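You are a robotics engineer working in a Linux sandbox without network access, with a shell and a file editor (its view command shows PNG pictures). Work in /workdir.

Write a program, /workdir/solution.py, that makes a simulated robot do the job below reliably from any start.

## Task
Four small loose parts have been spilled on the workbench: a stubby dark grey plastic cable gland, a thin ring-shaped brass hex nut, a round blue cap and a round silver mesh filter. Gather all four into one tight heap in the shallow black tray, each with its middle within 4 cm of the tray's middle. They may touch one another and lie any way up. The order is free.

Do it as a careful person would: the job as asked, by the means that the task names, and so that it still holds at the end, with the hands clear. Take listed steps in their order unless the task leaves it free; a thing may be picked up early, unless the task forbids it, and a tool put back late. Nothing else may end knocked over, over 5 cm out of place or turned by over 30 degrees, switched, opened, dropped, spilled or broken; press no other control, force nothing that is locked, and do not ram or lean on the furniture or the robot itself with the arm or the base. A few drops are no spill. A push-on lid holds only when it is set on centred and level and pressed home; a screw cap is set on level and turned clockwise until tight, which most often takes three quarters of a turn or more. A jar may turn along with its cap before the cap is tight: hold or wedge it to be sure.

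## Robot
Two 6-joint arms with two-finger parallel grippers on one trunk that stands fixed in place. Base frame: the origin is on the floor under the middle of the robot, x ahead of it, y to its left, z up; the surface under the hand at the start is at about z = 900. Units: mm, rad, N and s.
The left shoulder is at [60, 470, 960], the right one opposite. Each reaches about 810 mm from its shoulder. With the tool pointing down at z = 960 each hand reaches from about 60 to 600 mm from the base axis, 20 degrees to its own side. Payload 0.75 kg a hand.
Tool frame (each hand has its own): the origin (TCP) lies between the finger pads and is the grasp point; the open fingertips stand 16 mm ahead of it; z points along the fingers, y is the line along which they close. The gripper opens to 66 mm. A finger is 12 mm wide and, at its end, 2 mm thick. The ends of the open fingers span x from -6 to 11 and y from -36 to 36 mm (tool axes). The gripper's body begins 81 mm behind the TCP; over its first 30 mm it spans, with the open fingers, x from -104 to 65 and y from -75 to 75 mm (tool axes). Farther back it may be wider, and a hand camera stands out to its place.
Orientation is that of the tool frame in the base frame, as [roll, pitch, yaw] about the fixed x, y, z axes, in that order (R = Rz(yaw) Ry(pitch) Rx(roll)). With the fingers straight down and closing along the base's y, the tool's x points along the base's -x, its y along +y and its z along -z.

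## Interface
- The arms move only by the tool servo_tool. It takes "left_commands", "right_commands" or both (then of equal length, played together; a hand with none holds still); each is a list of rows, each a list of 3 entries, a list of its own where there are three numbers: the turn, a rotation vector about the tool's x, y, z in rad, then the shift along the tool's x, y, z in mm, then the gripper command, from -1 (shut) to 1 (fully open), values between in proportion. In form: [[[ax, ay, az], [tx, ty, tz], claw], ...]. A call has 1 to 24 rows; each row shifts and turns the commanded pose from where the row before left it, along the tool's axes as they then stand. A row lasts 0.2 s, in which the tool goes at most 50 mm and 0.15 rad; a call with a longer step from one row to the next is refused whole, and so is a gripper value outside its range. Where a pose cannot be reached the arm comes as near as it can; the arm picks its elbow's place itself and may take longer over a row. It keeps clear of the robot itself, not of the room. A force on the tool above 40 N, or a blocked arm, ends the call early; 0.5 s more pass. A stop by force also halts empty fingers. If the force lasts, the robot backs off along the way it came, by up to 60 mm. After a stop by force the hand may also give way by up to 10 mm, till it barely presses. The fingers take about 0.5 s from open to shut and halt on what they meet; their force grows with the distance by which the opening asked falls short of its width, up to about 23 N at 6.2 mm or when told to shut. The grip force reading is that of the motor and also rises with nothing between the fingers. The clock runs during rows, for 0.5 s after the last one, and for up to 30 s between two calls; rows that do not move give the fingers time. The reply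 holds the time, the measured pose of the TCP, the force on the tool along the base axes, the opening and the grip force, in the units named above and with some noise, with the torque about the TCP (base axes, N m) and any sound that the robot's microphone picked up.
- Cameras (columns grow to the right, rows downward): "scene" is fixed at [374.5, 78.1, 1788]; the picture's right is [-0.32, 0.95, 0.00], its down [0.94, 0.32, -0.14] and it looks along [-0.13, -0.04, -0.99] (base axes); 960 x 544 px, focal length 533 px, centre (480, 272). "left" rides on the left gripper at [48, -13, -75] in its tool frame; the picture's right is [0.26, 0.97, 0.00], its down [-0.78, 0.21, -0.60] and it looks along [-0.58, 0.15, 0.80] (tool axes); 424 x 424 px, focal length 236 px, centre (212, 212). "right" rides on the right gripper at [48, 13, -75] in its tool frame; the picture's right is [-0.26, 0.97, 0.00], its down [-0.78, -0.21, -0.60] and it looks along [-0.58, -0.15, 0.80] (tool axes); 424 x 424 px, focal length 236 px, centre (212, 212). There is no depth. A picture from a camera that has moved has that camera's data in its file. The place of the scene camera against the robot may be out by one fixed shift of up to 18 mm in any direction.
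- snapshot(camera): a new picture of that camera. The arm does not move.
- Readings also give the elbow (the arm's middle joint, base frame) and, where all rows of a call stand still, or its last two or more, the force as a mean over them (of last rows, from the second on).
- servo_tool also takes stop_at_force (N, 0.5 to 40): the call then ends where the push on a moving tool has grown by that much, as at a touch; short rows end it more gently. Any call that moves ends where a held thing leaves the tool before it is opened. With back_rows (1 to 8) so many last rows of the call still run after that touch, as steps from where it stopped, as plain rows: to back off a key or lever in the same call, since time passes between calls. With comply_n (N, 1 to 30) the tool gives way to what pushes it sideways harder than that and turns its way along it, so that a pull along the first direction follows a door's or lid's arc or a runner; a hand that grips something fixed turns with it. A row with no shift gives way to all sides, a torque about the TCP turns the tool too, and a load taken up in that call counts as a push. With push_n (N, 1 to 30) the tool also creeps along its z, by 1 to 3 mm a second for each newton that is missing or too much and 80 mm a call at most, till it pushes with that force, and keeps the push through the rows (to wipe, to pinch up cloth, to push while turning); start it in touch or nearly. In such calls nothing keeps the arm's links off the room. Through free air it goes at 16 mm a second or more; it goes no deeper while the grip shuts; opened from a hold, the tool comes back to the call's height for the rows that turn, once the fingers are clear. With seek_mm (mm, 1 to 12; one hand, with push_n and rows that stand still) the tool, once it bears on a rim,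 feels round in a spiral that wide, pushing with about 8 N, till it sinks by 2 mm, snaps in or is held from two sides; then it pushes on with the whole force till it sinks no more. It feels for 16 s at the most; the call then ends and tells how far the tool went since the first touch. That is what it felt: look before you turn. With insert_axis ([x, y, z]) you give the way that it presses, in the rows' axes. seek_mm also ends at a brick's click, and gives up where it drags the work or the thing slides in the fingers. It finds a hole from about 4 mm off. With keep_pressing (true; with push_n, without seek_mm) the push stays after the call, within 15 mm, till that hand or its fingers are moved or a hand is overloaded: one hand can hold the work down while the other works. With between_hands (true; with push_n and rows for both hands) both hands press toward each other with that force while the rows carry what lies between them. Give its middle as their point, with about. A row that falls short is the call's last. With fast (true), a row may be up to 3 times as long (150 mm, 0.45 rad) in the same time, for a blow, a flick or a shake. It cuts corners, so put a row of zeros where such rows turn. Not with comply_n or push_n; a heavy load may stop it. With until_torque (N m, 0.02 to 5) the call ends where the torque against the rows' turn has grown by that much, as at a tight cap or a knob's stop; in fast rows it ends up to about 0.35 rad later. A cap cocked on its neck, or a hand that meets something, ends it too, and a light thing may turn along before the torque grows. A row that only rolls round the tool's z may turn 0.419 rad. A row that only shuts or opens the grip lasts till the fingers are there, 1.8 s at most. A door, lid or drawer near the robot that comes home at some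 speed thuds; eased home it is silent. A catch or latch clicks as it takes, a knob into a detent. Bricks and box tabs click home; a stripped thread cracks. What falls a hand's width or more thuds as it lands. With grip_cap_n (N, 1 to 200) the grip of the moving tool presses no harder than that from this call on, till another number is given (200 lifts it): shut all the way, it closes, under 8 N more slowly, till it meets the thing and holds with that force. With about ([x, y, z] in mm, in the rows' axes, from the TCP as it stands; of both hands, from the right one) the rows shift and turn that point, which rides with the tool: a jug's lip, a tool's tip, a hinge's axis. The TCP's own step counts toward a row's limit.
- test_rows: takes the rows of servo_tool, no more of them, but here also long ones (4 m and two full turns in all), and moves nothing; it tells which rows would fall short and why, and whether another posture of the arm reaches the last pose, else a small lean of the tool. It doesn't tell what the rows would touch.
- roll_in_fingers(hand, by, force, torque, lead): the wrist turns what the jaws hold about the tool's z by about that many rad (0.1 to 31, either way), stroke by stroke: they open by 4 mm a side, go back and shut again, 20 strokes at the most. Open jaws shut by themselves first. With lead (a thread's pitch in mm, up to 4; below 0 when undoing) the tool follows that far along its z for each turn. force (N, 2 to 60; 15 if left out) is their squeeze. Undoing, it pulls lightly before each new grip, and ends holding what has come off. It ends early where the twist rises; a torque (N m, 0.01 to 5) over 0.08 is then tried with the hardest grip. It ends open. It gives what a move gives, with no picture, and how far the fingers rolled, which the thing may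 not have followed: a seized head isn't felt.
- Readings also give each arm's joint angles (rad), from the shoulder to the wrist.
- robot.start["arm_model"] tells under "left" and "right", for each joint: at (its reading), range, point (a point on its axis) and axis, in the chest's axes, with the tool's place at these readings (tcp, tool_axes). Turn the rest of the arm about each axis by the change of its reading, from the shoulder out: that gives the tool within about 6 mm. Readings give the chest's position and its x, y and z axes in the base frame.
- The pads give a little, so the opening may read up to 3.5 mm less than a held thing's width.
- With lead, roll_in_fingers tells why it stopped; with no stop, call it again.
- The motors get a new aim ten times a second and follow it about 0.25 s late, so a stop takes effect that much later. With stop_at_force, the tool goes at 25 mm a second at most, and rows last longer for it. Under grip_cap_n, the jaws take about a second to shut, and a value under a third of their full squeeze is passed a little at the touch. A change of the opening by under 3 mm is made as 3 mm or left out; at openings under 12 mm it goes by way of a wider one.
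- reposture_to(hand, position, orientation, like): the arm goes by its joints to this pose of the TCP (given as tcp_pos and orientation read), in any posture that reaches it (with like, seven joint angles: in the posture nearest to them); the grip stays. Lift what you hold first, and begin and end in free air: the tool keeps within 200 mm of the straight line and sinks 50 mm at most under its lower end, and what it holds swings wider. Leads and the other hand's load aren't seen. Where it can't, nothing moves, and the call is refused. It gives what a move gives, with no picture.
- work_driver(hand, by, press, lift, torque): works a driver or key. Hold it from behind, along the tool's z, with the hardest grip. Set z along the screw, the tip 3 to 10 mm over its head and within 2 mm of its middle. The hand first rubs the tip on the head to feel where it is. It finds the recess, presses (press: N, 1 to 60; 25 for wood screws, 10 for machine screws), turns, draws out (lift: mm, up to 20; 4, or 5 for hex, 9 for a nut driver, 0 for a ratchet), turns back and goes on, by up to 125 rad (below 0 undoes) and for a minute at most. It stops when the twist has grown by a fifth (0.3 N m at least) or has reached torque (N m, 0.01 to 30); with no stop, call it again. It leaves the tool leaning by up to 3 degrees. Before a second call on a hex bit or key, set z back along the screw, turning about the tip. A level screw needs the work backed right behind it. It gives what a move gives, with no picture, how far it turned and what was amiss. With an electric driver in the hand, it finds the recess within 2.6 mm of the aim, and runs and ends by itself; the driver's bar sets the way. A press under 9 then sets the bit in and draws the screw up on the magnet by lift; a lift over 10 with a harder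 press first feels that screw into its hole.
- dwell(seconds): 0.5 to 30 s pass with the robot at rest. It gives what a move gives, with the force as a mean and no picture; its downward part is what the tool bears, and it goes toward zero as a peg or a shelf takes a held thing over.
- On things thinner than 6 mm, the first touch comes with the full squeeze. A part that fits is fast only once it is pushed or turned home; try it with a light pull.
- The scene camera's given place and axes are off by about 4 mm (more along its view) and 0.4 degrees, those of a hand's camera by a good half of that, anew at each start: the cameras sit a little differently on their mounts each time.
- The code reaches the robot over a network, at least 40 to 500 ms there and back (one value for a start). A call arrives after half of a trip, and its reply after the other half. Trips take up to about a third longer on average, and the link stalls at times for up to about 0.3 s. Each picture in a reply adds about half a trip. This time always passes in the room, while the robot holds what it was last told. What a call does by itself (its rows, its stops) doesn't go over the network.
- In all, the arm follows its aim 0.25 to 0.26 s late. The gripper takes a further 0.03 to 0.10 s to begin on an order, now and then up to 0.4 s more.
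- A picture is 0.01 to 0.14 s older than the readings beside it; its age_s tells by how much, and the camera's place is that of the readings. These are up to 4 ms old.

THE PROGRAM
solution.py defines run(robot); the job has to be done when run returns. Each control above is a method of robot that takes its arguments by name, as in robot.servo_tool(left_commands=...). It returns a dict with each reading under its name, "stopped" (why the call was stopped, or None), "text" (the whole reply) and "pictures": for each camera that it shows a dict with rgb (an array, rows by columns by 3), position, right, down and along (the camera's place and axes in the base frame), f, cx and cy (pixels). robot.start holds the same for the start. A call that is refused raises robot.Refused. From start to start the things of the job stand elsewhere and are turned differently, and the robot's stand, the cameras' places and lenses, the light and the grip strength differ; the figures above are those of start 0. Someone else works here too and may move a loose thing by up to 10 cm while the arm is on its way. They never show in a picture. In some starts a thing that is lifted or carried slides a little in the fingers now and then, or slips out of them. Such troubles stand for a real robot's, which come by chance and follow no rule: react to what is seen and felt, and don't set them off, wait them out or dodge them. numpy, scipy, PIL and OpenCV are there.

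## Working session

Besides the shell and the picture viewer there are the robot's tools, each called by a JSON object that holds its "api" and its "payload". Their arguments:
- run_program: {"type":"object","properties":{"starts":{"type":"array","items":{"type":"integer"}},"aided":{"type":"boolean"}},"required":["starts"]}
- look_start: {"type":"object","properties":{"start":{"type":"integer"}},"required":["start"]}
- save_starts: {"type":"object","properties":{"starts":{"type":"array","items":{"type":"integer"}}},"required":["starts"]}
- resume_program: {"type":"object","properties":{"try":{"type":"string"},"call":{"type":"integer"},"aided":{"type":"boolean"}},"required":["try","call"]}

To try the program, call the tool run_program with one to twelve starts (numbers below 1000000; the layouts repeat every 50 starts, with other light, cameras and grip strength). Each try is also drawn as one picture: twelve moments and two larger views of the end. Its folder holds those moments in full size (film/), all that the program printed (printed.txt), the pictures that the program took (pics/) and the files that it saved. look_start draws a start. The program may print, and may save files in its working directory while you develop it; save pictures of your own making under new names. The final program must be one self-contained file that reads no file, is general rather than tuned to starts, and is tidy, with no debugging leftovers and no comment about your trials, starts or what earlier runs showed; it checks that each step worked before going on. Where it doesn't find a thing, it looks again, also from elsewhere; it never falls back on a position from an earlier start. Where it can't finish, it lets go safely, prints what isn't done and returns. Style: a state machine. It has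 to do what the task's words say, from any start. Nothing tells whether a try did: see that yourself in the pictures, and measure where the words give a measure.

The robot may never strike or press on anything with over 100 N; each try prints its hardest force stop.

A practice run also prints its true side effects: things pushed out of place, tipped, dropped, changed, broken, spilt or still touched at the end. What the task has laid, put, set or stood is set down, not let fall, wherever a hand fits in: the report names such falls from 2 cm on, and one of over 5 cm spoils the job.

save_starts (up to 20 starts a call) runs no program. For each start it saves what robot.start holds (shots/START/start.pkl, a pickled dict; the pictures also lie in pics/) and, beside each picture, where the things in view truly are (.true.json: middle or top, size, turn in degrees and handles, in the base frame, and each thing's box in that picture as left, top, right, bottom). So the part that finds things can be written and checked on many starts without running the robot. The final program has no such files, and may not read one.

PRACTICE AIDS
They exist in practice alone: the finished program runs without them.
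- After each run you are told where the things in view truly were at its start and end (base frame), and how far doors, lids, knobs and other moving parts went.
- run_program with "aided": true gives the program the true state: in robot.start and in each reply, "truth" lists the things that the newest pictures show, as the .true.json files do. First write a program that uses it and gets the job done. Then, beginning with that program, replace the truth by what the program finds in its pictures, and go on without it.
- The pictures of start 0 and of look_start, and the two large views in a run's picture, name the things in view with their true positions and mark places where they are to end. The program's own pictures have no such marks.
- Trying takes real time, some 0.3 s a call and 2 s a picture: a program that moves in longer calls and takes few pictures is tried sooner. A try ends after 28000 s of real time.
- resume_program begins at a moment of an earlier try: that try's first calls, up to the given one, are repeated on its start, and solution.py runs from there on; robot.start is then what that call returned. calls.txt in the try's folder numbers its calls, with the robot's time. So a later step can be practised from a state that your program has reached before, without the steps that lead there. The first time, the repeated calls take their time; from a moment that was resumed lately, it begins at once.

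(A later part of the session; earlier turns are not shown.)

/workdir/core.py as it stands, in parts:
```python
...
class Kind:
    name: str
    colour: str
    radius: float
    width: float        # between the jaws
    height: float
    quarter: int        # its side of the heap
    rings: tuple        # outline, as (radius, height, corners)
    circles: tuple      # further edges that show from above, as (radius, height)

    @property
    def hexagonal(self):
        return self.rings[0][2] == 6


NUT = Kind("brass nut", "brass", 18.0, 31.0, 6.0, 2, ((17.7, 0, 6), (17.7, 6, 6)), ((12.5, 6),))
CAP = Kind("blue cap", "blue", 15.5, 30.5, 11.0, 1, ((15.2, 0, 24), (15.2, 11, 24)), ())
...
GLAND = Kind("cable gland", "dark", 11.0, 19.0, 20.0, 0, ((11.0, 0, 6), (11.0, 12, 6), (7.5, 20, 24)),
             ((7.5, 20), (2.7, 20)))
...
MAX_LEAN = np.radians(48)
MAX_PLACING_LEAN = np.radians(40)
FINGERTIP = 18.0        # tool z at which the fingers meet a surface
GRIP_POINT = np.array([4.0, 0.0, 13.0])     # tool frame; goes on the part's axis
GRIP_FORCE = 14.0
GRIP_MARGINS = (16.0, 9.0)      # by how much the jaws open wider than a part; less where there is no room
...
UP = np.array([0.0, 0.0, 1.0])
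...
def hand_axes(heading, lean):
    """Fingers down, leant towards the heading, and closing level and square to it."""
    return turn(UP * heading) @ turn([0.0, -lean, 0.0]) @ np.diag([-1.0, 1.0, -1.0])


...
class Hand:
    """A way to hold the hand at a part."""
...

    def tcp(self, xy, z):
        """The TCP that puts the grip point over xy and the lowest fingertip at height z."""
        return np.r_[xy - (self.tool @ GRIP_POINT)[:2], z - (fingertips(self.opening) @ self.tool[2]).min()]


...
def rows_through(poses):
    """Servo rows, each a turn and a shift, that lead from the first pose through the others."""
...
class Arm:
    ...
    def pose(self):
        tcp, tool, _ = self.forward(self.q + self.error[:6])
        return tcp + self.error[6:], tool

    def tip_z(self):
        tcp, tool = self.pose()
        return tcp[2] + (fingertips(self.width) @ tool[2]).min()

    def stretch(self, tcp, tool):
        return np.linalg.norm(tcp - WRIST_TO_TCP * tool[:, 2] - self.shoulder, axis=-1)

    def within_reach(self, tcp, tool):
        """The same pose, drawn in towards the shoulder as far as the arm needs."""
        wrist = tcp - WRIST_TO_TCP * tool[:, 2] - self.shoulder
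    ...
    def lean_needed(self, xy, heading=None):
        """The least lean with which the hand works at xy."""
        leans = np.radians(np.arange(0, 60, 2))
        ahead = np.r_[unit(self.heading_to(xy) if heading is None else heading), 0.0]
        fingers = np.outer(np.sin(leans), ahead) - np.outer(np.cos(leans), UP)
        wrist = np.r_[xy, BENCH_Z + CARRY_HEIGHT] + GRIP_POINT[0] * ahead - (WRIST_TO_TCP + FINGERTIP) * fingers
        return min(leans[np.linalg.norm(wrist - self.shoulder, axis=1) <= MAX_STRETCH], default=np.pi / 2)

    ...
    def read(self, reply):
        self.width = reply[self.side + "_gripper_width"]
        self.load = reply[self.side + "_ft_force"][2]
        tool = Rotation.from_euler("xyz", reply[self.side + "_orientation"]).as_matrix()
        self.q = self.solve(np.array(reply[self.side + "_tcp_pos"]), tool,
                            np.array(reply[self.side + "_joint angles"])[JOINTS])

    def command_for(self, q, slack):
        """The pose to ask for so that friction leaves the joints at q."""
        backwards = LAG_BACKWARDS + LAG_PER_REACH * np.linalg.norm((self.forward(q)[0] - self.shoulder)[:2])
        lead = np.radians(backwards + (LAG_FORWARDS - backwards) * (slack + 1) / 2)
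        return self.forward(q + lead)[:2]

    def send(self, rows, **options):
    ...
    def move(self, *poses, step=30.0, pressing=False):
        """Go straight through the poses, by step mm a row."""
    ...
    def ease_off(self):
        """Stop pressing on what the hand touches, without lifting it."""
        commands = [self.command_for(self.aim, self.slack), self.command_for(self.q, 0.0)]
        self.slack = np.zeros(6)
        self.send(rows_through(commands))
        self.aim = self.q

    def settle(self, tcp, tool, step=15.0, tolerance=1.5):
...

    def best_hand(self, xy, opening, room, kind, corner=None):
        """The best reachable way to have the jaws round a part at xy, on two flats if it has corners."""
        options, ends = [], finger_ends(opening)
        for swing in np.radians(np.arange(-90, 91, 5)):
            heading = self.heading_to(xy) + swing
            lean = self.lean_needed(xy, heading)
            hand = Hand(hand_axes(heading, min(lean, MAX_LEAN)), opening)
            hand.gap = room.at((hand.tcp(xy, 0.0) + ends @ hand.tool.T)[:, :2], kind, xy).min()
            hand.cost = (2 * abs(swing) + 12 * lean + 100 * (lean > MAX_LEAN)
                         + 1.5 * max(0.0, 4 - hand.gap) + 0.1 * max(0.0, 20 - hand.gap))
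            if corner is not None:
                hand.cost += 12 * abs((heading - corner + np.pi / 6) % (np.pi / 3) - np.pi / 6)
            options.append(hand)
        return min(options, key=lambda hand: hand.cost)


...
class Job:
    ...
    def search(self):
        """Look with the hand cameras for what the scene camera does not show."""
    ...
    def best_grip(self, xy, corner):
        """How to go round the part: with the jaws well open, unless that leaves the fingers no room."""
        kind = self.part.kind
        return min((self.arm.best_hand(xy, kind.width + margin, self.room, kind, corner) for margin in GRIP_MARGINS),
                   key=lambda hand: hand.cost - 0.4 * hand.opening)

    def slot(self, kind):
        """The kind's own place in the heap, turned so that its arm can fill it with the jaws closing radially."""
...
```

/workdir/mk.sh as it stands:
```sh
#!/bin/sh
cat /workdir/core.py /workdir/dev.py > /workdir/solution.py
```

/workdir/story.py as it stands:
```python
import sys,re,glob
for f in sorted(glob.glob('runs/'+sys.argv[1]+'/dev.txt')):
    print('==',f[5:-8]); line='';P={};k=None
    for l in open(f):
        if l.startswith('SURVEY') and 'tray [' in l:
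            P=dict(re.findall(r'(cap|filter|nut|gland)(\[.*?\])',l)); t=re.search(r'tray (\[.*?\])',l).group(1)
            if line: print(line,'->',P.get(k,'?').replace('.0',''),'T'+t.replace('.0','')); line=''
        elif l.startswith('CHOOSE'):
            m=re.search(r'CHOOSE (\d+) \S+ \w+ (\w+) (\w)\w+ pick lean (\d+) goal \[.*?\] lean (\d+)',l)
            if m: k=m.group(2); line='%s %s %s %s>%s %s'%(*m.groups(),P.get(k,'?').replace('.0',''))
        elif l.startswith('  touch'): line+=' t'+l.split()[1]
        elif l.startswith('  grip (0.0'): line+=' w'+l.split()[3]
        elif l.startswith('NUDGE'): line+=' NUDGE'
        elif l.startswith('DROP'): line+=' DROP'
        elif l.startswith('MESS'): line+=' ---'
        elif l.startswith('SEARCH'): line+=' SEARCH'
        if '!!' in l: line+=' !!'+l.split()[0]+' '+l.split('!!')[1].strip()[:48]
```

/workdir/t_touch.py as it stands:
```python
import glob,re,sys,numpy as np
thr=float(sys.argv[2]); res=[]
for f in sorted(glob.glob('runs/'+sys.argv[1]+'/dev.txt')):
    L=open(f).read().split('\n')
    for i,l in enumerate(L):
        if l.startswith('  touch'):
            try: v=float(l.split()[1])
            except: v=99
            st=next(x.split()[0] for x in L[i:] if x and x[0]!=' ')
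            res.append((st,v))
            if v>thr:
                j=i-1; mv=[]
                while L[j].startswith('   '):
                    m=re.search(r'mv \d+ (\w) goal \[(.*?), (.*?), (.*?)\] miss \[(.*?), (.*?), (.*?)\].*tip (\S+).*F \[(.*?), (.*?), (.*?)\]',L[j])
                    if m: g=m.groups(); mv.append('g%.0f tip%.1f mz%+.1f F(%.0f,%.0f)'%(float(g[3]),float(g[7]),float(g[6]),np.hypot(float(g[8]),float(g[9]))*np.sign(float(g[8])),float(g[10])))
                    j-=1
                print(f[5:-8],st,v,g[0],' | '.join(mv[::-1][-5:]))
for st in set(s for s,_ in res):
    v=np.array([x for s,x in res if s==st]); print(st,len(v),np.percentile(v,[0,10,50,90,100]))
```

{"api": "run_program", "payload": {"starts": [123,126,129,6,11,178], "aided": true}}

```text
start 123: the program ran to its end; ended at 234 s after 131 calls; force stops 0; side effects: none; picture: runs/016_start123/film.png
truly, at the start (base frame, mm): brass back nut middle [545.0, 193.0, 903.0], turned -136.0 degrees; antistatic tray top [493.0, 17.0, 902.0], turned 4.0 degrees; cable gland middle [447.0, 281.0, 910.0], turned -143.0 degrees; thread cap middle [408.0, -137.0, 905.0], turned -71.0 degrees; mesh filter middle [476.0, -248.0, 905.0], turned 158.0 degrees; antistatic tray middle [493.0, 17.0, 906.0], turned 4.0 degrees; failed resin print middle [627.0, 914.0, 917.0], turned -65.0 degrees; flash button middle [627.0, -293.0, 943.0], slid to -0.0 (shut 0.0, open 2.0)
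truly, at the end (base frame, mm): brass back nut middle [482.0, -4.0, 905.0], turned -155.0 degrees; antistatic tray top [493.0, 16.0, 902.0], turned 4.0 degrees; cable gland middle [513.0, 33.0, 912.0], turned -116.0 degrees; thread cap middle [474.0, 37.0, 907.0], turned -61.0 degrees; mesh filter middle [514.0, 1.0, 907.0], turned 176.0 degrees; bench scale tare button middle [619.0, -735.0, 919.0], slid to -0.0 (shut 0.0, open 2.0); top stock drawer middle [549.0, -770.0, 779.0], slid to 0.0 (shut 0.0, open 475.0)
truly, parts that move: flash button slides from 0 (shut) to 2 (open) mm: -0 at the start, -0 to -0 on the way, -0 at the end; bench scale tare button slides from 0 (shut) to 2 (open) mm: -0 at the start, -0 to -0 on the way, -0 at the end; top stock drawer slides from 0 (shut) to 475 (open) mm: 0 at the start, 0 to 0 on the way, 0 at the end; programmer lid turns from 0 (shut) to 105 (open) degrees: -0 at the start, -0 to -0 on the way, -0 at the end; hand pump plunger slides from 0 (shut) to 35 (open) mm: -0 at the start, -0 to -0 on the way, -0 at the end; red vent tap turns from 0 (shut) to 90 (open) degrees: 90 at the start, 90 to 90 on the way, 90 at the end; meter power button slides from 0 (shut) to 1 (open) mm: -0 at the start, -0 to -0 on the way, -0 at the end; ribbed union nut turns from 0 (shut) to 360 (open) degrees: 0 at the start, 0 to 0 on the way, 0 at the end
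All four parts are in the heap.

start 126: the program ran to its end; ended at 197 s after 115 calls; force stops 0; side effects: none; picture: runs/016_start126/film.png
truly, at the start (base frame, mm): brass back nut middle [439.0, 391.0, 903.0], turned -126.0 degrees; antistatic tray top [340.0, 146.0, 902.0], turned 109.0 degrees; cable gland middle [413.0, 333.0, 910.0], turned 85.0 degrees; thread cap middle [321.0, 1.0, 905.0], turned -125.0 degrees; mesh filter middle [379.0, -41.0, 905.0], turned -148.0 degrees; antistatic tray middle [340.0, 146.0, 906.0], turned 109.0 degrees; red vent tap middle [622.0, -392.0, 953.0], turned to 90.0 degrees (shut 0.0, open 90.0); air proof tester middle [630.0, -350.0, 942.0], turned -90.0 degrees; brass port plug middle [666.0, -384.0, 960.0], turned -90.0 degrees; bench scale middle [655.0, -580.0, 909.0], turned -90.0 degrees; display lens middle [628.0, 212.0, 904.0], turned 145.0 degrees; white probe lead middle [694.0, 336.0, 905.0]; probe lead plug middle [699.0, 265.0, 905.0], turned 176.0 degrees; grey printed turbine body middle [731.0, 293.0, 921.0], turned 97.0 degrees; brass check valve middle [705.0, 500.0, 925.0], turned 96.0 degrees; circuit board middle [721.0, 225.0, 906.0], turned 0.0 degrees
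truly, at the end (base frame, mm): brass back nut middle [326.0, 127.0, 905.0], turned 153.0 degrees; antistatic tray top [340.0, 145.0, 902.0], turned 109.0 degrees; cable gland middle [354.0, 168.0, 912.0], turned 44.0 degrees; thread cap middle [318.0, 161.0, 907.0], turned -119.0 degrees; mesh filter middle [361.0, 137.0, 907.0], turned -137.0 degrees; bench scale tare button middle [569.0, -635.0, 919.0], slid to -0.0 (shut 0.0, open 2.0); top stock drawer middle [499.0, -670.0, 779.0], slid to 0.0 (shut 0.0, open 475.0); measuring jug middle [640.0, -850.0, 977.0], turned -90.0 degrees; bench scale middle [655.0, -580.0, 909.0], turned -90.0 degrees; printed meter cover middle [665.0, 573.0, 928.0], turned 2.0 degrees
truly, parts that move: red vent tap turns from 0 (shut) to 90 (open) degrees: 90 at the start, 90 to 90 on the way, 90 at the end; programmer lid turns from 0 (shut) to 105 (open) degrees: -0 at the start, -0 to -0 on the way, -0 at the end; flash button slides from 0 (shut) to 2 (open) mm: -0 at the start, -0 to -0 on the way, -0 at the end; right double base unit door turns from 0 (shut) to 108 (open) degrees: 0 at the start, 0 to 0 on the way, 0 at the end; brass union nut turns from 0 (shut) to 360 (open) degrees: -0 at the start, -0 to -0 on the way, -0 at the end; bench scale tare button slides from 0 (shut) to 2 (open) mm: -0 at the start, -0 to -0 on the way, -0 at the end; top stock drawer slides from 0 (shut) to 475 (open) mm: 0 at the start, 0 to 0 on the way, 0 at the end
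All four parts are in the heap.

start 129: the program ran to its end; ended at 215 s after 123 calls; force stops 0; side effects: none; picture: runs/016_start129/film.png
truly, at the start (base frame, mm): brass back nut middle [482.0, 348.0, 903.0], turned -38.0 degrees; antistatic tray top [464.0, -13.0, 902.0], turned -93.0 degrees; cable gland middle [346.0, 64.0, 910.0], turned -162.0 degrees; thread cap middle [289.0, -100.0, 905.0], turned 158.0 degrees; mesh filter middle [297.0, 12.0, 905.0], turned 110.0 degrees; antistatic tray middle [464.0, -13.0, 906.0], turned -93.0 degrees; flash button middle [577.0, -243.0, 943.0], slid to -0.0 (shut 0.0, open 2.0); programmer lid middle [649.0, -200.0, 959.0], turned to -0.0 degrees (shut 0.0, open 105.0); board programmer middle [635.0, -200.0, 927.0], turned -90.0 degrees
truly, at the end (base frame, mm): brass back nut middle [449.0, -36.0, 905.0], turned -103.0 degrees; antistatic tray top [464.0, -12.0, 902.0], turned -93.0 degrees; cable gland middle [481.0, 5.0, 912.0], turned -98.0 degrees; thread cap middle [451.0, 6.0, 908.0], turned -157.0 degrees; mesh filter middle [485.0, -28.0, 907.0], turned 92.0 degrees; bench scale tare button middle [569.0, -685.0, 919.0], slid to -0.0 (shut 0.0, open 2.0); top stock drawer middle [499.0, -720.0, 779.0], slid to 0.0 (shut 0.0, open 475.0); bench scale middle [655.0, -630.0, 909.0], turned -90.0 degrees; red vent tap middle [622.0, -442.0, 953.0], turned to 90.0 degrees (shut 0.0, open 90.0); measuring jug middle [640.0, -900.0, 977.0], turned -90.0 degrees
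truly, parts that move: flash button slides from 0 (shut) to 2 (open) mm: -0 at the start, -0 to -0 on the way, -0 at the end; programmer lid turns from 0 (shut) to 105 (open) degrees: -0 at the start, -0 to -0 on the way, -0 at the end; bench scale tare button slides from 0 (shut) to 2 (open) mm: -0 at the start, -0 to -0 on the way, -0 at the end; red vent tap turns from 0 (shut) to 90 (open) degrees: 90 at the start, 90 to 90 on the way, 90 at the end; hand pump plunger slides from 0 (shut) to 35 (open) mm: -0 at the start, -0 to -0 on the way, -0 at the end; right double base unit door turns from 0 (shut) to 108 (open) degrees: 0 at the start, 0 to 0 on the way, 0 at the end; top stock drawer slides from 0 (shut) to 475 (open) mm: 0 at the start, 0 to 0 on the way, 0 at the end
All four parts are in the heap.

start 6: the program ran to its end; ended at 298 s after 143 calls; force stops 0; side effects: none; picture: runs/016_start6/film.png
truly, at the start (base frame, mm): brass back nut middle [420.0, 205.0, 903.0], turned -89.0 degrees; antistatic tray top [471.0, -70.0, 902.0], turned -90.0 degrees; cable gland middle [381.0, 163.0, 910.0], turned -18.0 degrees; thread cap middle [353.0, -181.0, 905.0], turned -48.0 degrees; mesh filter middle [406.0, -208.0, 905.0], turned -50.0 degrees; antistatic tray middle [471.0, -70.0, 906.0], turned -90.0 degrees; flash button middle [577.0, -343.0, 943.0], slid to -0.0 (shut 0.0, open 2.0); programmer lid middle [649.0, -300.0, 959.0], turned to -0.0 degrees (shut 0.0, open 105.0); board programmer middle [635.0, -300.0, 927.0], turned -90.0 degrees; display lens middle [628.0, 62.0, 904.0], turned 145.0 degrees
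truly, at the end (base frame, mm): brass back nut middle [462.0, -99.0, 905.0], turned -161.0 degrees; antistatic tray top [473.0, -70.0, 902.0], turned -90.0 degrees; cable gland middle [492.0, -58.0, 912.0], turned -14.0 degrees; thread cap middle [464.0, -59.0, 908.0], turned -44.0 degrees; mesh filter middle [495.0, -92.0, 907.0], turned -43.0 degrees; bench scale tare button middle [569.0, -785.0, 919.0], slid to -0.0 (shut 0.0, open 2.0); red vent tap middle [622.0, -542.0, 953.0], turned to 90.0 degrees (shut 0.0, open 90.0); top stock drawer middle [499.0, -820.0, 779.0], slid to 0.0 (shut 0.0, open 475.0); bench scale middle [655.0, -730.0, 909.0], turned -90.0 degrees; air proof tester middle [630.0, -500.0, 942.0], turned -90.0 degrees; brass port plug middle [666.0, -534.0, 960.0], turned -90.0 degrees
truly, parts that move: flash button slides from 0 (shut) to 2 (open) mm: -0 at the start, -0 to -0 on the way, -0 at the end; programmer lid turns from 0 (shut) to 105 (open) degrees: -0 at the start, -0 to -0 on the way, -0 at the end; red vent tap turns from 0 (shut) to 90 (open) degrees: 90 at the start, 90 to 90 on the way, 90 at the end; hand pump plunger slides from 0 (shut) to 35 (open) mm: -0 at the start, -0 to -0 on the way, -0 at the end; right double base unit door turns from 0 (shut) to 108 (open) degrees: 0 at the start, 0 to 0 on the way, 0 at the end; bench scale tare button slides from 0 (shut) to 2 (open) mm: -0 at the start, -0 to -0 on the way, -0 at the end; top stock drawer slides from 0 (shut) to 475 (open) mm: 0 at the start, 0 to 0 on the way, 0 at the end
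All four parts are in the heap.

start 11: the program ran to its end; ended at 232 s after 135 calls; force stops 0; side effects: none; picture: runs/016_start11/film.png
truly, at the start (base frame, mm): brass back nut middle [436.0, 285.0, 903.0], turned -104.0 degrees; antistatic tray top [445.0, 128.0, 902.0], turned -177.0 degrees; cable gland middle [333.0, 291.0, 910.0], turned -14.0 degrees; thread cap middle [417.0, -47.0, 905.0], turned -145.0 degrees; mesh filter middle [365.0, -34.0, 905.0], turned -110.0 degrees; antistatic tray middle [445.0, 128.0, 906.0], turned -177.0 degrees; flash button middle [577.0, -193.0, 943.0], slid to -0.0 (shut 0.0, open 2.0); programmer lid middle [649.0, -150.0, 959.0], turned to -0.0 degrees (shut 0.0, open 105.0); board programmer middle [635.0, -150.0, 927.0], turned -90.0 degrees; display lens middle [628.0, 212.0, 904.0], turned 145.0 degrees
truly, at the end (base frame, mm): brass back nut middle [431.0, 103.0, 905.0], turned -118.0 degrees; antistatic tray top [446.0, 125.0, 902.0], turned -177.0 degrees; cable gland middle [461.0, 147.0, 912.0], turned -23.0 degrees; thread cap middle [419.0, 145.0, 907.0], turned -143.0 degrees; mesh filter middle [465.0, 112.0, 907.0], turned -97.0 degrees; bench scale tare button middle [569.0, -635.0, 919.0], slid to -0.0 (shut 0.0, open 2.0); top stock drawer middle [499.0, -670.0, 779.0], slid to 0.0 (shut 0.0, open 475.0); measuring jug middle [640.0, -850.0, 977.0], turned -90.0 degrees; bench scale middle [655.0, -580.0, 909.0], turned -90.0 degrees
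truly, parts that move: flash button slides from 0 (shut) to 2 (open) mm: -0 at the start, -0 to -0 on the way, -0 at the end; programmer lid turns from 0 (shut) to 105 (open) degrees: -0 at the start, -0 to -0 on the way, -0 at the end; blue rig tap lever turns from 0 (shut) to 90 (open) degrees: 0 at the start, 0 to 0 on the way, 0 at the end; hand pump plunger slides from 0 (shut) to 35 (open) mm: -0 at the start, -0 to -0 on the way, -0 at the end; red vent tap turns from 0 (shut) to 90 (open) degrees: 90 at the start, 90 to 90 on the way, 90 at the end; right double base unit door turns from 0 (shut) to 108 (open) degrees: 0 at the start, 0 to 0 on the way, 0 at the end; ribbed union nut turns from 0 (shut) to 360 (open) degrees: 0 at the start, 0 to 0 on the way, 0 at the end; bench scale tare button slides from 0 (shut) to 2 (open) mm: -0 at the start, -0 to -0 on the way, -0 at the end
Trouble: stopped in row 2 (left hand): the held thing left the tool; the commanded pose is now the measured one
All four parts are in the heap.

start 178: the program ran to its end; ended at 223 s after 120 calls; force stops 0; side effects: none; picture: runs/016_start178/film.png
truly, at the start (base frame, mm): brass back nut middle [547.0, 269.0, 903.0], turned 131.0 degrees; antistatic tray top [480.0, 0.0, 902.0], turned -90.0 degrees; cable gland middle [359.0, 91.0, 910.0], turned 121.0 degrees; thread cap middle [405.0, -136.0, 905.0], turned -29.0 degrees; mesh filter middle [485.0, -225.0, 905.0], turned -91.0 degrees; antistatic tray middle [480.0, 0.0, 906.0], turned -90.0 degrees; flash button middle [627.0, -293.0, 943.0], slid to -0.0 (shut 0.0, open 2.0); failed resin print middle [627.0, 914.0, 917.0], turned -65.0 degrees; programmer lid middle [699.0, -250.0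, 959.0], turned to -0.0 degrees (shut 0.0, open 105.0); board programmer middle [685.0, -250.0, 927.0], turned -90.0 degrees
truly, at the end (base frame, mm): brass back nut middle [470.0, -25.0, 905.0], turned 85.0 degrees; antistatic tray top [481.0, -1.0, 902.0], turned -90.0 degrees; cable gland middle [503.0, 12.0, 912.0], turned 133.0 degrees; thread cap middle [477.0, 10.0, 908.0], turned -22.0 degrees; mesh filter middle [503.0, -17.0, 907.0], turned -76.0 degrees; bench scale tare button middle [619.0, -735.0, 919.0], slid to -0.0 (shut 0.0, open 2.0); top stock drawer middle [549.0, -770.0, 779.0], slid to 0.0 (shut 0.0, open 475.0)
truly, parts that move: flash button slides from 0 (shut) to 2 (open) mm: -0 at the start, -0 to -0 on the way, -0 at the end; programmer lid turns from 0 (shut) to 105 (open) degrees: -0 at the start, -0 to -0 on the way, -0 at the end; hand pump plunger slides from 0 (shut) to 35 (open) mm: -0 at the start, -0 to -0 on the way, -0 at the end; meter power button slides from 0 (shut) to 1 (open) mm: -0 at the start, -0 to -0 on the way, -0 at the end; bench scale tare button slides from 0 (shut) to 2 (open) mm: -0 at the start, -0 to -0 on the way, -0 at the end; top stock drawer slides from 0 (shut) to 475 (open) mm: 0 at the start, 0 to 0 on the way, 0 at the end
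All four parts are in the heap.
```

```bash
cd /workdir && python3 story.py '016*'; python3 t_touch.py '016*' 3.0; grep -n -B6 -A14 'left the tool' runs/016_start11/dev.txt | cut -c1-190 | head -50
```

```text
== 016_start11
4 cap l 24>0 [-28, -176] t1.0 w29.7 t-0.3 -> [-27, 20] T[453, 131]
36 filter l 14>4 [-81, -160] t1.1 w0.0 !!GRASP stopped in row 2 (left hand): the held thing lef -> [-81, -160] T[453, 131]
58 filter l 14>4 [-81, -160] t0.9 w22.9 t-0.7 -> [19, -13] T[453, 131]
83 nut l 0>0 [-11, 161] t0.9 w30.3 t-0.5 -> [-15, -23] T[453, 131]
111 gland l 0>0 [-115, 167] t1.1 w18.4 t0.9 -> [15, 21] T[453, 131]
== 016_start123
3 cap r 0>26 [-85, -156] t0.8 w29.8 t0.2 -> [-19, 19] T[486, 4]
35 filter r 0>26 [-15, -266] t1.2 w23.1 t2.6 -> [22, -16] T[486, 4]
66 nut l 6>26 [52, 178] t-0.5 w30.3 t3.5 -> [-11, -22] T[486, 4]
99 gland l 0>26 [-48, 266] t-0.9 w18.5 t2.2 -> [21, 17] T[486, 4]
== 016_start126
3 cap l 2>0 [-18, -146] t2.3 w29.9 t-0.1 -> [-21, 20] T[342, 147]
33 filter r 0>36 [40, -189] t-0.1 w22.9 t0.1 -> [23, -8] T[341, 146]
66 nut l 0>0 [100, 250] t2.3 w30.4 t0.6 -> [-13, -18] T[341, 146]
91 gland l 0>0 [74, 190] t2.2 w18.4 t1.0 -> [15, 24] T[341, 146]
== 016_start129
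3 cap r 0>20 [-177, -89] t0.1 w30.2 t0.5 -> [-14, 18] T[464, -11]
34 filter r 0>20 [-169, 24] t0.2 w23.2 t-0.1 -> [22, -17] T[464, -11]
61 nut l 0>26 [16, 364] t1.2 w30.5 t0.6 -> [-15, -25] T[463, -11]
96 gland l 0>30 [-120, 77] t1.0 w18.5 t1.7 -> [18, 17] T[463, -11]
== 016_start178
3 cap r 0>24 [-78, -139] t-0.6 w29.5 t2.0 -> [-14, 20] T[474, 2]
35 filter r 0>24 [4, -230] t-1.7 w23.0 t1.3 -> [22, -18] T[474, 1]
63 nut l 0>26 [69, 275] t-1.1 w30.2 t1.6 -> [-11, -26] T[474, 1]
94 gland l 0>28 [-124, 94] t0.4 w18.8 t0.3 -> [23, 13] T[474, 1]
== 016_start6
3 cap r 0>10 [-120, -115] t0.8 w30.4 t1.3 -> [-16, 16] T[475, -80]
32 filter r 0>10 [-66, -141] t0.9 w23.2 t1.0 -> [22, -23] T[476, -81]
59 nut l 0>44 [-54, 282] t-1.6 w30.4 t0.8 -> [-10, -30] T[476, -81]
92 gland l 0>48 [-94, 238] t-1.2 w18.4 t7.2 -> [42, 1] T[476, -81]
119 gland r 18>18 [42, 1] t2.4 w18.8 t0.6 -> [20, 13] T[477, -80]
016_start123 SET_DOWN 3.5 l g934 tip911.5 mz-2.0 F(3,6) | g927 tip909.3 mz+2.9 F(16,3) | g923 tip906.1 mz+3.7 F(5,7) | g919 tip904.9 mz+6.5 F(5,9)
016_start6 SET_DOWN 7.2 l g932 tip910.7 mz-2.1 F(-10,1) | g925 tip909.3 mz+3.5 F(-23,2) | g921 tip909.0 mz+7.1 F(4,10) | g917 tip909.0 mz+11.1 F(5,11) | g913 tip908.2 mz+14.2 F(12,10)
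SET_DOWN 25 [-0.7  -0.22  0.8   2.44  7.2 ]
STRADDLE 26 [-1.7  -1.15  0.85  2.25  2.4 ]
57-   mv 49 l goal [373.4, -29.3, 914.2] miss [-0.3, -0.7, 6.5] rot [-0.0, -0.2, -0.2] tip 901.0 w 41.4 F [6.2, -10.6, 15.9] 
58-   ease tip 906.1
59-  touch 1.1 tip 906.1
60-  sight 51 z 901.1 [372.5, -28.7] corner 0 clarity 0.52 off [2.5, -0.1] 
61-STRADDLE 51 t86  
62-  grip (0.0,) w 0.0 0.9 tip 911.9
63:GRASP 52 t90  !! stopped in row 2 (left hand): the held thing left the tool; the commanded pose is now the measured one
64-  grip (9.0,) w 8.0 0.1 tip 911.4
65-RECOVER 53 t91  
66-   mv 54 l goal [373.6, -32.6, 964.7] miss [0.7, -0.5, -3.1] rot [0.3, 0.1, -0.2] tip 941.9 w 8.0 F [-2.1, 4.7, -8.6] 
67-   mv 55 l goal [373.3, -31.5, 964.7] miss [-0.3, 0.2, -2.9] rot [0.3, 0.2, -0.0] tip 942.0 w 66.0 F [10.4, -17.3, -2.2] 
68-   mv 57 l goal [265.1, 674.9, 1090.0] miss [-3.5, 1.2, -14.1] rot [-1.8, -0.2, 0.1] tip 1056.8 w 66.0 F [-6.5, -8.2, -5.8] 
69-SURVEY 58 t102 tray [453.0, 131.0] cap[-27.0, 20.0]/34:0.7 filter[-81.0, -160.0]/179:0.4 nut[-11.0, 161.0]/161:0.6 gland[-115.0, 167.0]/202:0.8 ERR [-0.0, -0.0] [0.0, -1.0] [-1.0, 1.0] [-
70-CHOOSE 58 t102 mesh filter left pick lean 14 goal [21.0, -16.0] lean 4 
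71-   mv 60 l goal [363.2, -14.0, 992.4] miss [5.4, 1.9, -8.6] rot [1.5, -0.2, 0.2] tip 963.7 w 66.0 F [-13.7, 20.7, -5.1] 
72-  sight 61 z 900.0 [372.0, -28.2] corner 0 clarity 0.57 off [-16.0, -6.1] 
73-APPROACH 61 t112  
74-   mv 62 l goal [369.2, -23.7, 973.9] miss [-3.1, -1.6, 0.6] rot [-0.1, 0.4, -0.3] tip 954.7 w 46.1 F [-8.4, 14.2, -1.4] 
75-   mv 63 l goal [372.4, -28.9, 949.6] miss [-0.1, 3.0, -0.3] rot [0.3, 0.1, 0.2] tip 929.7 w 39.1 F [-1.5, 1.2, 4.5] 
76-   mv 64 l goal [372.4, -28.9, 949.6] miss [1.1, -0.4, 0.9] rot [-0.1, -0.1, -0.0] tip 930.9 w 39.1 F [-12.9, 23.9, -5.2] 
77-  sight 65 z 900.0 [373.0, -28.7] corner 0 clarity 0.57 off [0.0, -0.2] 
```

```bash
cd /workdir && cat > t_ease.py <<'EOF'
import glob,re,sys,numpy as np
out=[]
for f in sorted(glob.glob('runs/'+sys.argv[1]+'/dev.txt')):
    L=open(f).read().split('\n'); row=[]
    for i,l in enumerate(L):
        if l.startswith('   ease'):
            m=re.search(r'mv \d+ (\w) .*miss \[.*?, .*?, (.*?)\].*tip (\S+).*F \[(.*?), (.*?), (.*?)\]',L[i-1])
            st=next(x.split()[0] for x in L[i:] if x and x[0]!=' ')
            if st!='STRADDLE' or not m: continue
            e=float(l.split()[2])-float(m.group(3))
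            g=next((x for x in L[i:i+6] if x.startswith('  grip (0.0')),None)
            gg=float(g.split()[-1])-float(m.group(3)) if g else np.nan
            row.append('%s %+.1f/%+.1f'%(m.group(1),e,gg)); out.append((e,gg))
    print(f[5:-8],'  '.join(row))
out=np.array(out); print(np.nanpercentile(out,[0,10,50,75,90,95,100],axis=0).T)
EOF
python3 t_ease.py '00[78]*'; python3 t_ease.py '01[56]*'; sed -n 48,58p runs/016_start11/dev.txt | cut -c1-190
```

```text
007_start11 
007_start17 
007_start2 
007_start3 
007_start4 
007_start5 
007_start6 
007_start7 
008_start19 l +0.1/+0.2  l +0.2/+0.4  l +0.1/+0.2  l +0.1/+0.0
008_start21 r +0.1/+0.2  r +0.0/+0.1  r +0.2/+0.5  r +1.9/+3.0
008_start25 r +0.5/+0.4  r +0.4/+0.5  l +4.2/+4.4  l +1.0/+1.5
008_start26 l +0.1/+0.6  r +0.2/+0.8  l +0.2/+0.3  l +0.2/+0.3
008_start27 l +0.2/+0.8  l +0.3/+0.5  l +0.5/+2.2
008_start4 l +0.2/+1.6  r +0.4/+0.7  l +0.1/+2.1  l +0.1/+0.3  l +0.3/+0.6
008_start5 l +0.2/+0.2  r +0.0/+0.1  l +0.2/+1.2  l +0.1/+0.2  l +0.8/+1.4
008_start6 r +0.9/+1.3  r +0.1/+0.1  l +0.4/+0.9  l +0.1/+0.4
[[0.   0.1  0.2  0.4  0.88 1.36 4.2 ]
 [0.   0.12 0.5  1.2  2.   2.52 4.4 ]]
015_start102 r +0.1/+2.2  r +0.0/+0.2  l +0.1/+0.2  l +0.0/+0.5
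015_start105 l +1.0/+nan  l +0.1/+0.4  r +0.3/+0.7  l +0.1/+0.1  l +0.2/+0.3  l +0.2/+0.5
015_start108 r +0.2/+0.3  r +0.1/+0.4  l +0.1/+0.2  l +0.3/+1.7
015_start111 l +0.1/+0.6  l +0.0/+0.4  l +0.0/+0.2  l +0.1/+0.2
015_start114 r +0.0/+nan  r +0.2/+0.3  r +0.1/+0.4  l +0.0/+0.1  l +0.1/+0.2
015_start117 r +0.1/+0.4  r +0.2/+0.5  l +0.4/+0.5  l +0.3/+0.6
015_start120 r +0.1/+0.2  r +0.0/+0.2  l +0.2/+0.4  l +0.2/+0.4
015_start123 r -0.1/+0.4  r +1.8/+2.0  l +2.7/+3.1  l +0.0/+0.1
015_start126 l +0.1/+0.6  r +1.1/+nan  r +0.2/+0.5  l +1.7/+1.9  l +0.3/+0.4
015_start129 r +0.1/+0.6  r +0.8/+0.9  l +0.2/+0.5  l +0.1/+2.3
016_start11 l +2.9/+3.5  l +5.1/+10.9  l +0.1/+0.8  l +0.1/+0.2  l +0.0/-0.2
016_start123 r +0.0/+0.2  r -0.1/+0.1  l +0.0/+0.1  l +0.0/+0.3
016_start126 l +0.2/+0.1  r +0.2/+0.6  l +0.2/+0.4  l +0.2/+0.2
016_start129 r +0.0/+0.1  r -0.1/-0.3  l +0.2/+0.3  l -0.1/-0.2
016_start178 r +0.1/+0.1  r +0.6/+1.1  l +1.7/+1.7  l +0.3/-0.1
016_start6 r +0.1/+0.3  r +0.1/+0.3  l +0.2/+0.3  l +0.3/+0.6  r +0.3/+0.3
[[-0.1    0.     0.1    0.275  1.01   1.755  5.1  ]
 [-0.3    0.1    0.4    0.6    1.78   2.27  10.9  ]]
   mv 40 l goal [369.7, -24.2, 973.9] miss [1.1, -1.0, 1.1] rot [-0.4, -0.0, -0.1] tip 955.3 w 41.6 F [-13.0, 21.8, -6.8] 
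   mv 41 l goal [372.9, -29.3, 949.6] miss [-1.5, 1.5, 1.6] rot [0.4, 0.1, 0.1] tip 931.6 w 41.6 F [3.0, -3.9, 6.8] 
   mv 42 l goal [372.9, -29.3, 951.3] miss [1.7, -1.7, 0.5] rot [-0.3, 0.1, -0.3] tip 932.0 w 41.6 F [-1.6, 2.3, 3.1] 
   mv 43 l goal [372.9, -29.3, 951.8] miss [-0.9, 2.1, -1.2] rot [0.2, -0.2, 0.2] tip 930.8 w 41.6 F [15.5, -26.5, 3.0] 
  sight 44 z 900.0 [373.0, -28.7] corner 0 clarity 0.57 off [-2.5, 0.0] 
   mv 45 l goal [373.4, -29.3, 949.6] miss [-0.8, 0.1, 0.2] rot [0.1, -0.0, 0.2] tip 930.2 w 41.6 F [-14.4, 24.5, -6.3] 
   mv 46 l goal [373.4, -29.3, 929.6] miss [-0.8, 0.6, -3.4] rot [-0.1, 0.4, -0.2] tip 906.4 w 41.6 F [2.0, -5.4, 5.8] 
   mv 47 l goal [373.4, -29.3, 922.2] miss [-0.2, -0.2, -0.0] rot [0.1, 0.0, -0.3] tip 902.5 w 41.6 F [-4.9, 10.5, 0.4] 
   mv 48 l goal [373.4, -29.3, 918.2] miss [-0.4, -0.6, 2.5] rot [0.1, -0.1, -0.1] tip 901.0 w 41.5 F [4.6, -6.4, 10.7] 
   mv 49 l goal [373.4, -29.3, 914.2] miss [-0.3, -0.7, 6.5] rot [-0.0, -0.2, -0.2] tip 901.0 w 41.4 F [6.2, -10.6, 15.9] 
   ease tip 906.1
```

```bash
cd /workdir && python3 - <<'EOF'
s = open('core.py').read()
def rep(a, b, n=1):
    global s
    assert s.count(a) == n, (a, s.count(a))
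    s = s.replace(a, b)
rep('''        commands = [self.command_for(self.aim, self.slack), self.command_for(self.q, 0.0)]
        self.slack = np.zeros(6)
        self.send(rows_through(commands))
        self.aim = self.q
''', '''        tcp, tool = self.pose()
        commands = [self.command_for(self.aim, self.slack), self.command_for(self.q, 0.0)]
        self.slack = np.zeros(6)
        self.send(rows_through(commands))
        self.aim = self.q
        if self.pose()[0][2] > tcp[2] + 1.5:
            self.move((tcp - UP, tool), step=4.5, pressing=True)
''')
rep('''MAX_PLACING_LEAN = np.radians(40)
''', '''MAX_PLACING_LEAN = np.radians(40)
MAX_TILT = np.radians(24)       # of the tall gland, between picking it up and setting it down
''')
rep('''    def tcp(self, xy, z):
        """The TCP that puts''', '''    @property
    def lean(self):
        return np.arctan2(self.tool[2, 0], -self.tool[2, 2])

    def tcp(self, xy, z):
        """The TCP that puts''')
rep('''    def best_hand(self, xy, opening, room, kind, corner=None):''', '''    def best_hand(self, xy, opening, room, kind, corner=None, least_lean=0.0):''')
rep('''            lean = self.lean_needed(xy, heading)
            hand = Hand(''', '''            lean = max(self.lean_needed(xy, heading), least_lean)
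            hand = Hand(''')
rep('''        kind = self.part.kind
        return min((self.arm.best_hand(xy, kind.width + margin, self.room, kind, corner) for margin in GRIP_MARGINS),
                   key=lambda hand: hand.cost - 0.4 * hand.opening)
''', '''        kind = self.part.kind
        lean = self.goal[1].lean - MAX_TILT if kind is GLAND else 0.0
        hands = [self.arm.best_hand(xy, kind.width + margin, self.room, kind, corner, lean) for margin in GRIP_MARGINS]
        return min(hands, key=lambda hand: hand.cost - 0.4 * hand.opening)
''')
open('core.py', 'w').write(s)
EOF
python3 - <<'EOF'
import sys; sys.path.insert(0,'/workdir')
import core, numpy as np
for h in (0,1,-2):
    print([round(float(np.degrees(core.Hand(core.hand_axes(h,np.radians(l)),0).lean)),2) for l in (0,10,48)])
EOF
awk 'length>120{print FILENAME": "FNR": "length}' core.py; ./mk.sh; grep -n "gland" <(python3 story.py '00[78]*'; python3 story.py '015*') | awk '{print $4}' | sort -t'>' -k2 -n | tr '\n' ' '
```

```text
[0.0, -10.0, -48.0]
[0.0, -10.0, -48.0]
[0.0, -10.0, -48.0]
0>0 0>0 0>0 0>0 0>0 0>0 0>0 0>0 0>0 16>2 16>2 16>2 16>2 16>2 0>4 0>6 0>8 0>8 0>10 0>10 0>12 8>12 0>14 0>14 0>16 0>24 0>26 0>30 0>34 0>40 0>40 10>42 
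```

```bash
cd /workdir && sed -i 's/return np.arctan2(self.tool\[2, 0\], -self.tool\[2, 2\])/return np.arctan2(-self.tool[2, 0], -self.tool[2, 2])/' core.py && python3 -c "
import core, numpy as np
print([round(float(np.degrees(core.Hand(core.hand_axes(1,np.radians(l)),0).lean)),2) for l in (0,10,48)])" && ./mk.sh && (python3 story.py '00[78]*'; python3 story.py '015*') | grep -E "^==|gland" | grep -B1 -E ">(3[0-9]|4[0-9])" | cut -c1-90
```

```text
[-0.0, 10.0, 48.0]
== 007_start6
90 gland l 0>40 [-93, 238] t-0.5 w18.4 t1.0 -> [31, 18] T[475, -81]
--
== 008_start25
99 gland l 0>34 [-118, 100] t-0.2 w18.3 t3.1 -> [19, 19] T[526, 18]
--
== 008_start6
89 gland l 0>40 [-93, 238] t-1.7 w18.4 t3.5 -> [31, 3] T[476, -81]
--
== 015_start108
91 gland l 10>42 [44, 166] t0.8 w18.5 t3.8 -> [28, 13] T[496, -11]
--
== 015_start129
94 gland l 0>30 [-120, 77] t1.3 w18.5 t8.7 -> [23, 17] T[464, -12]
```

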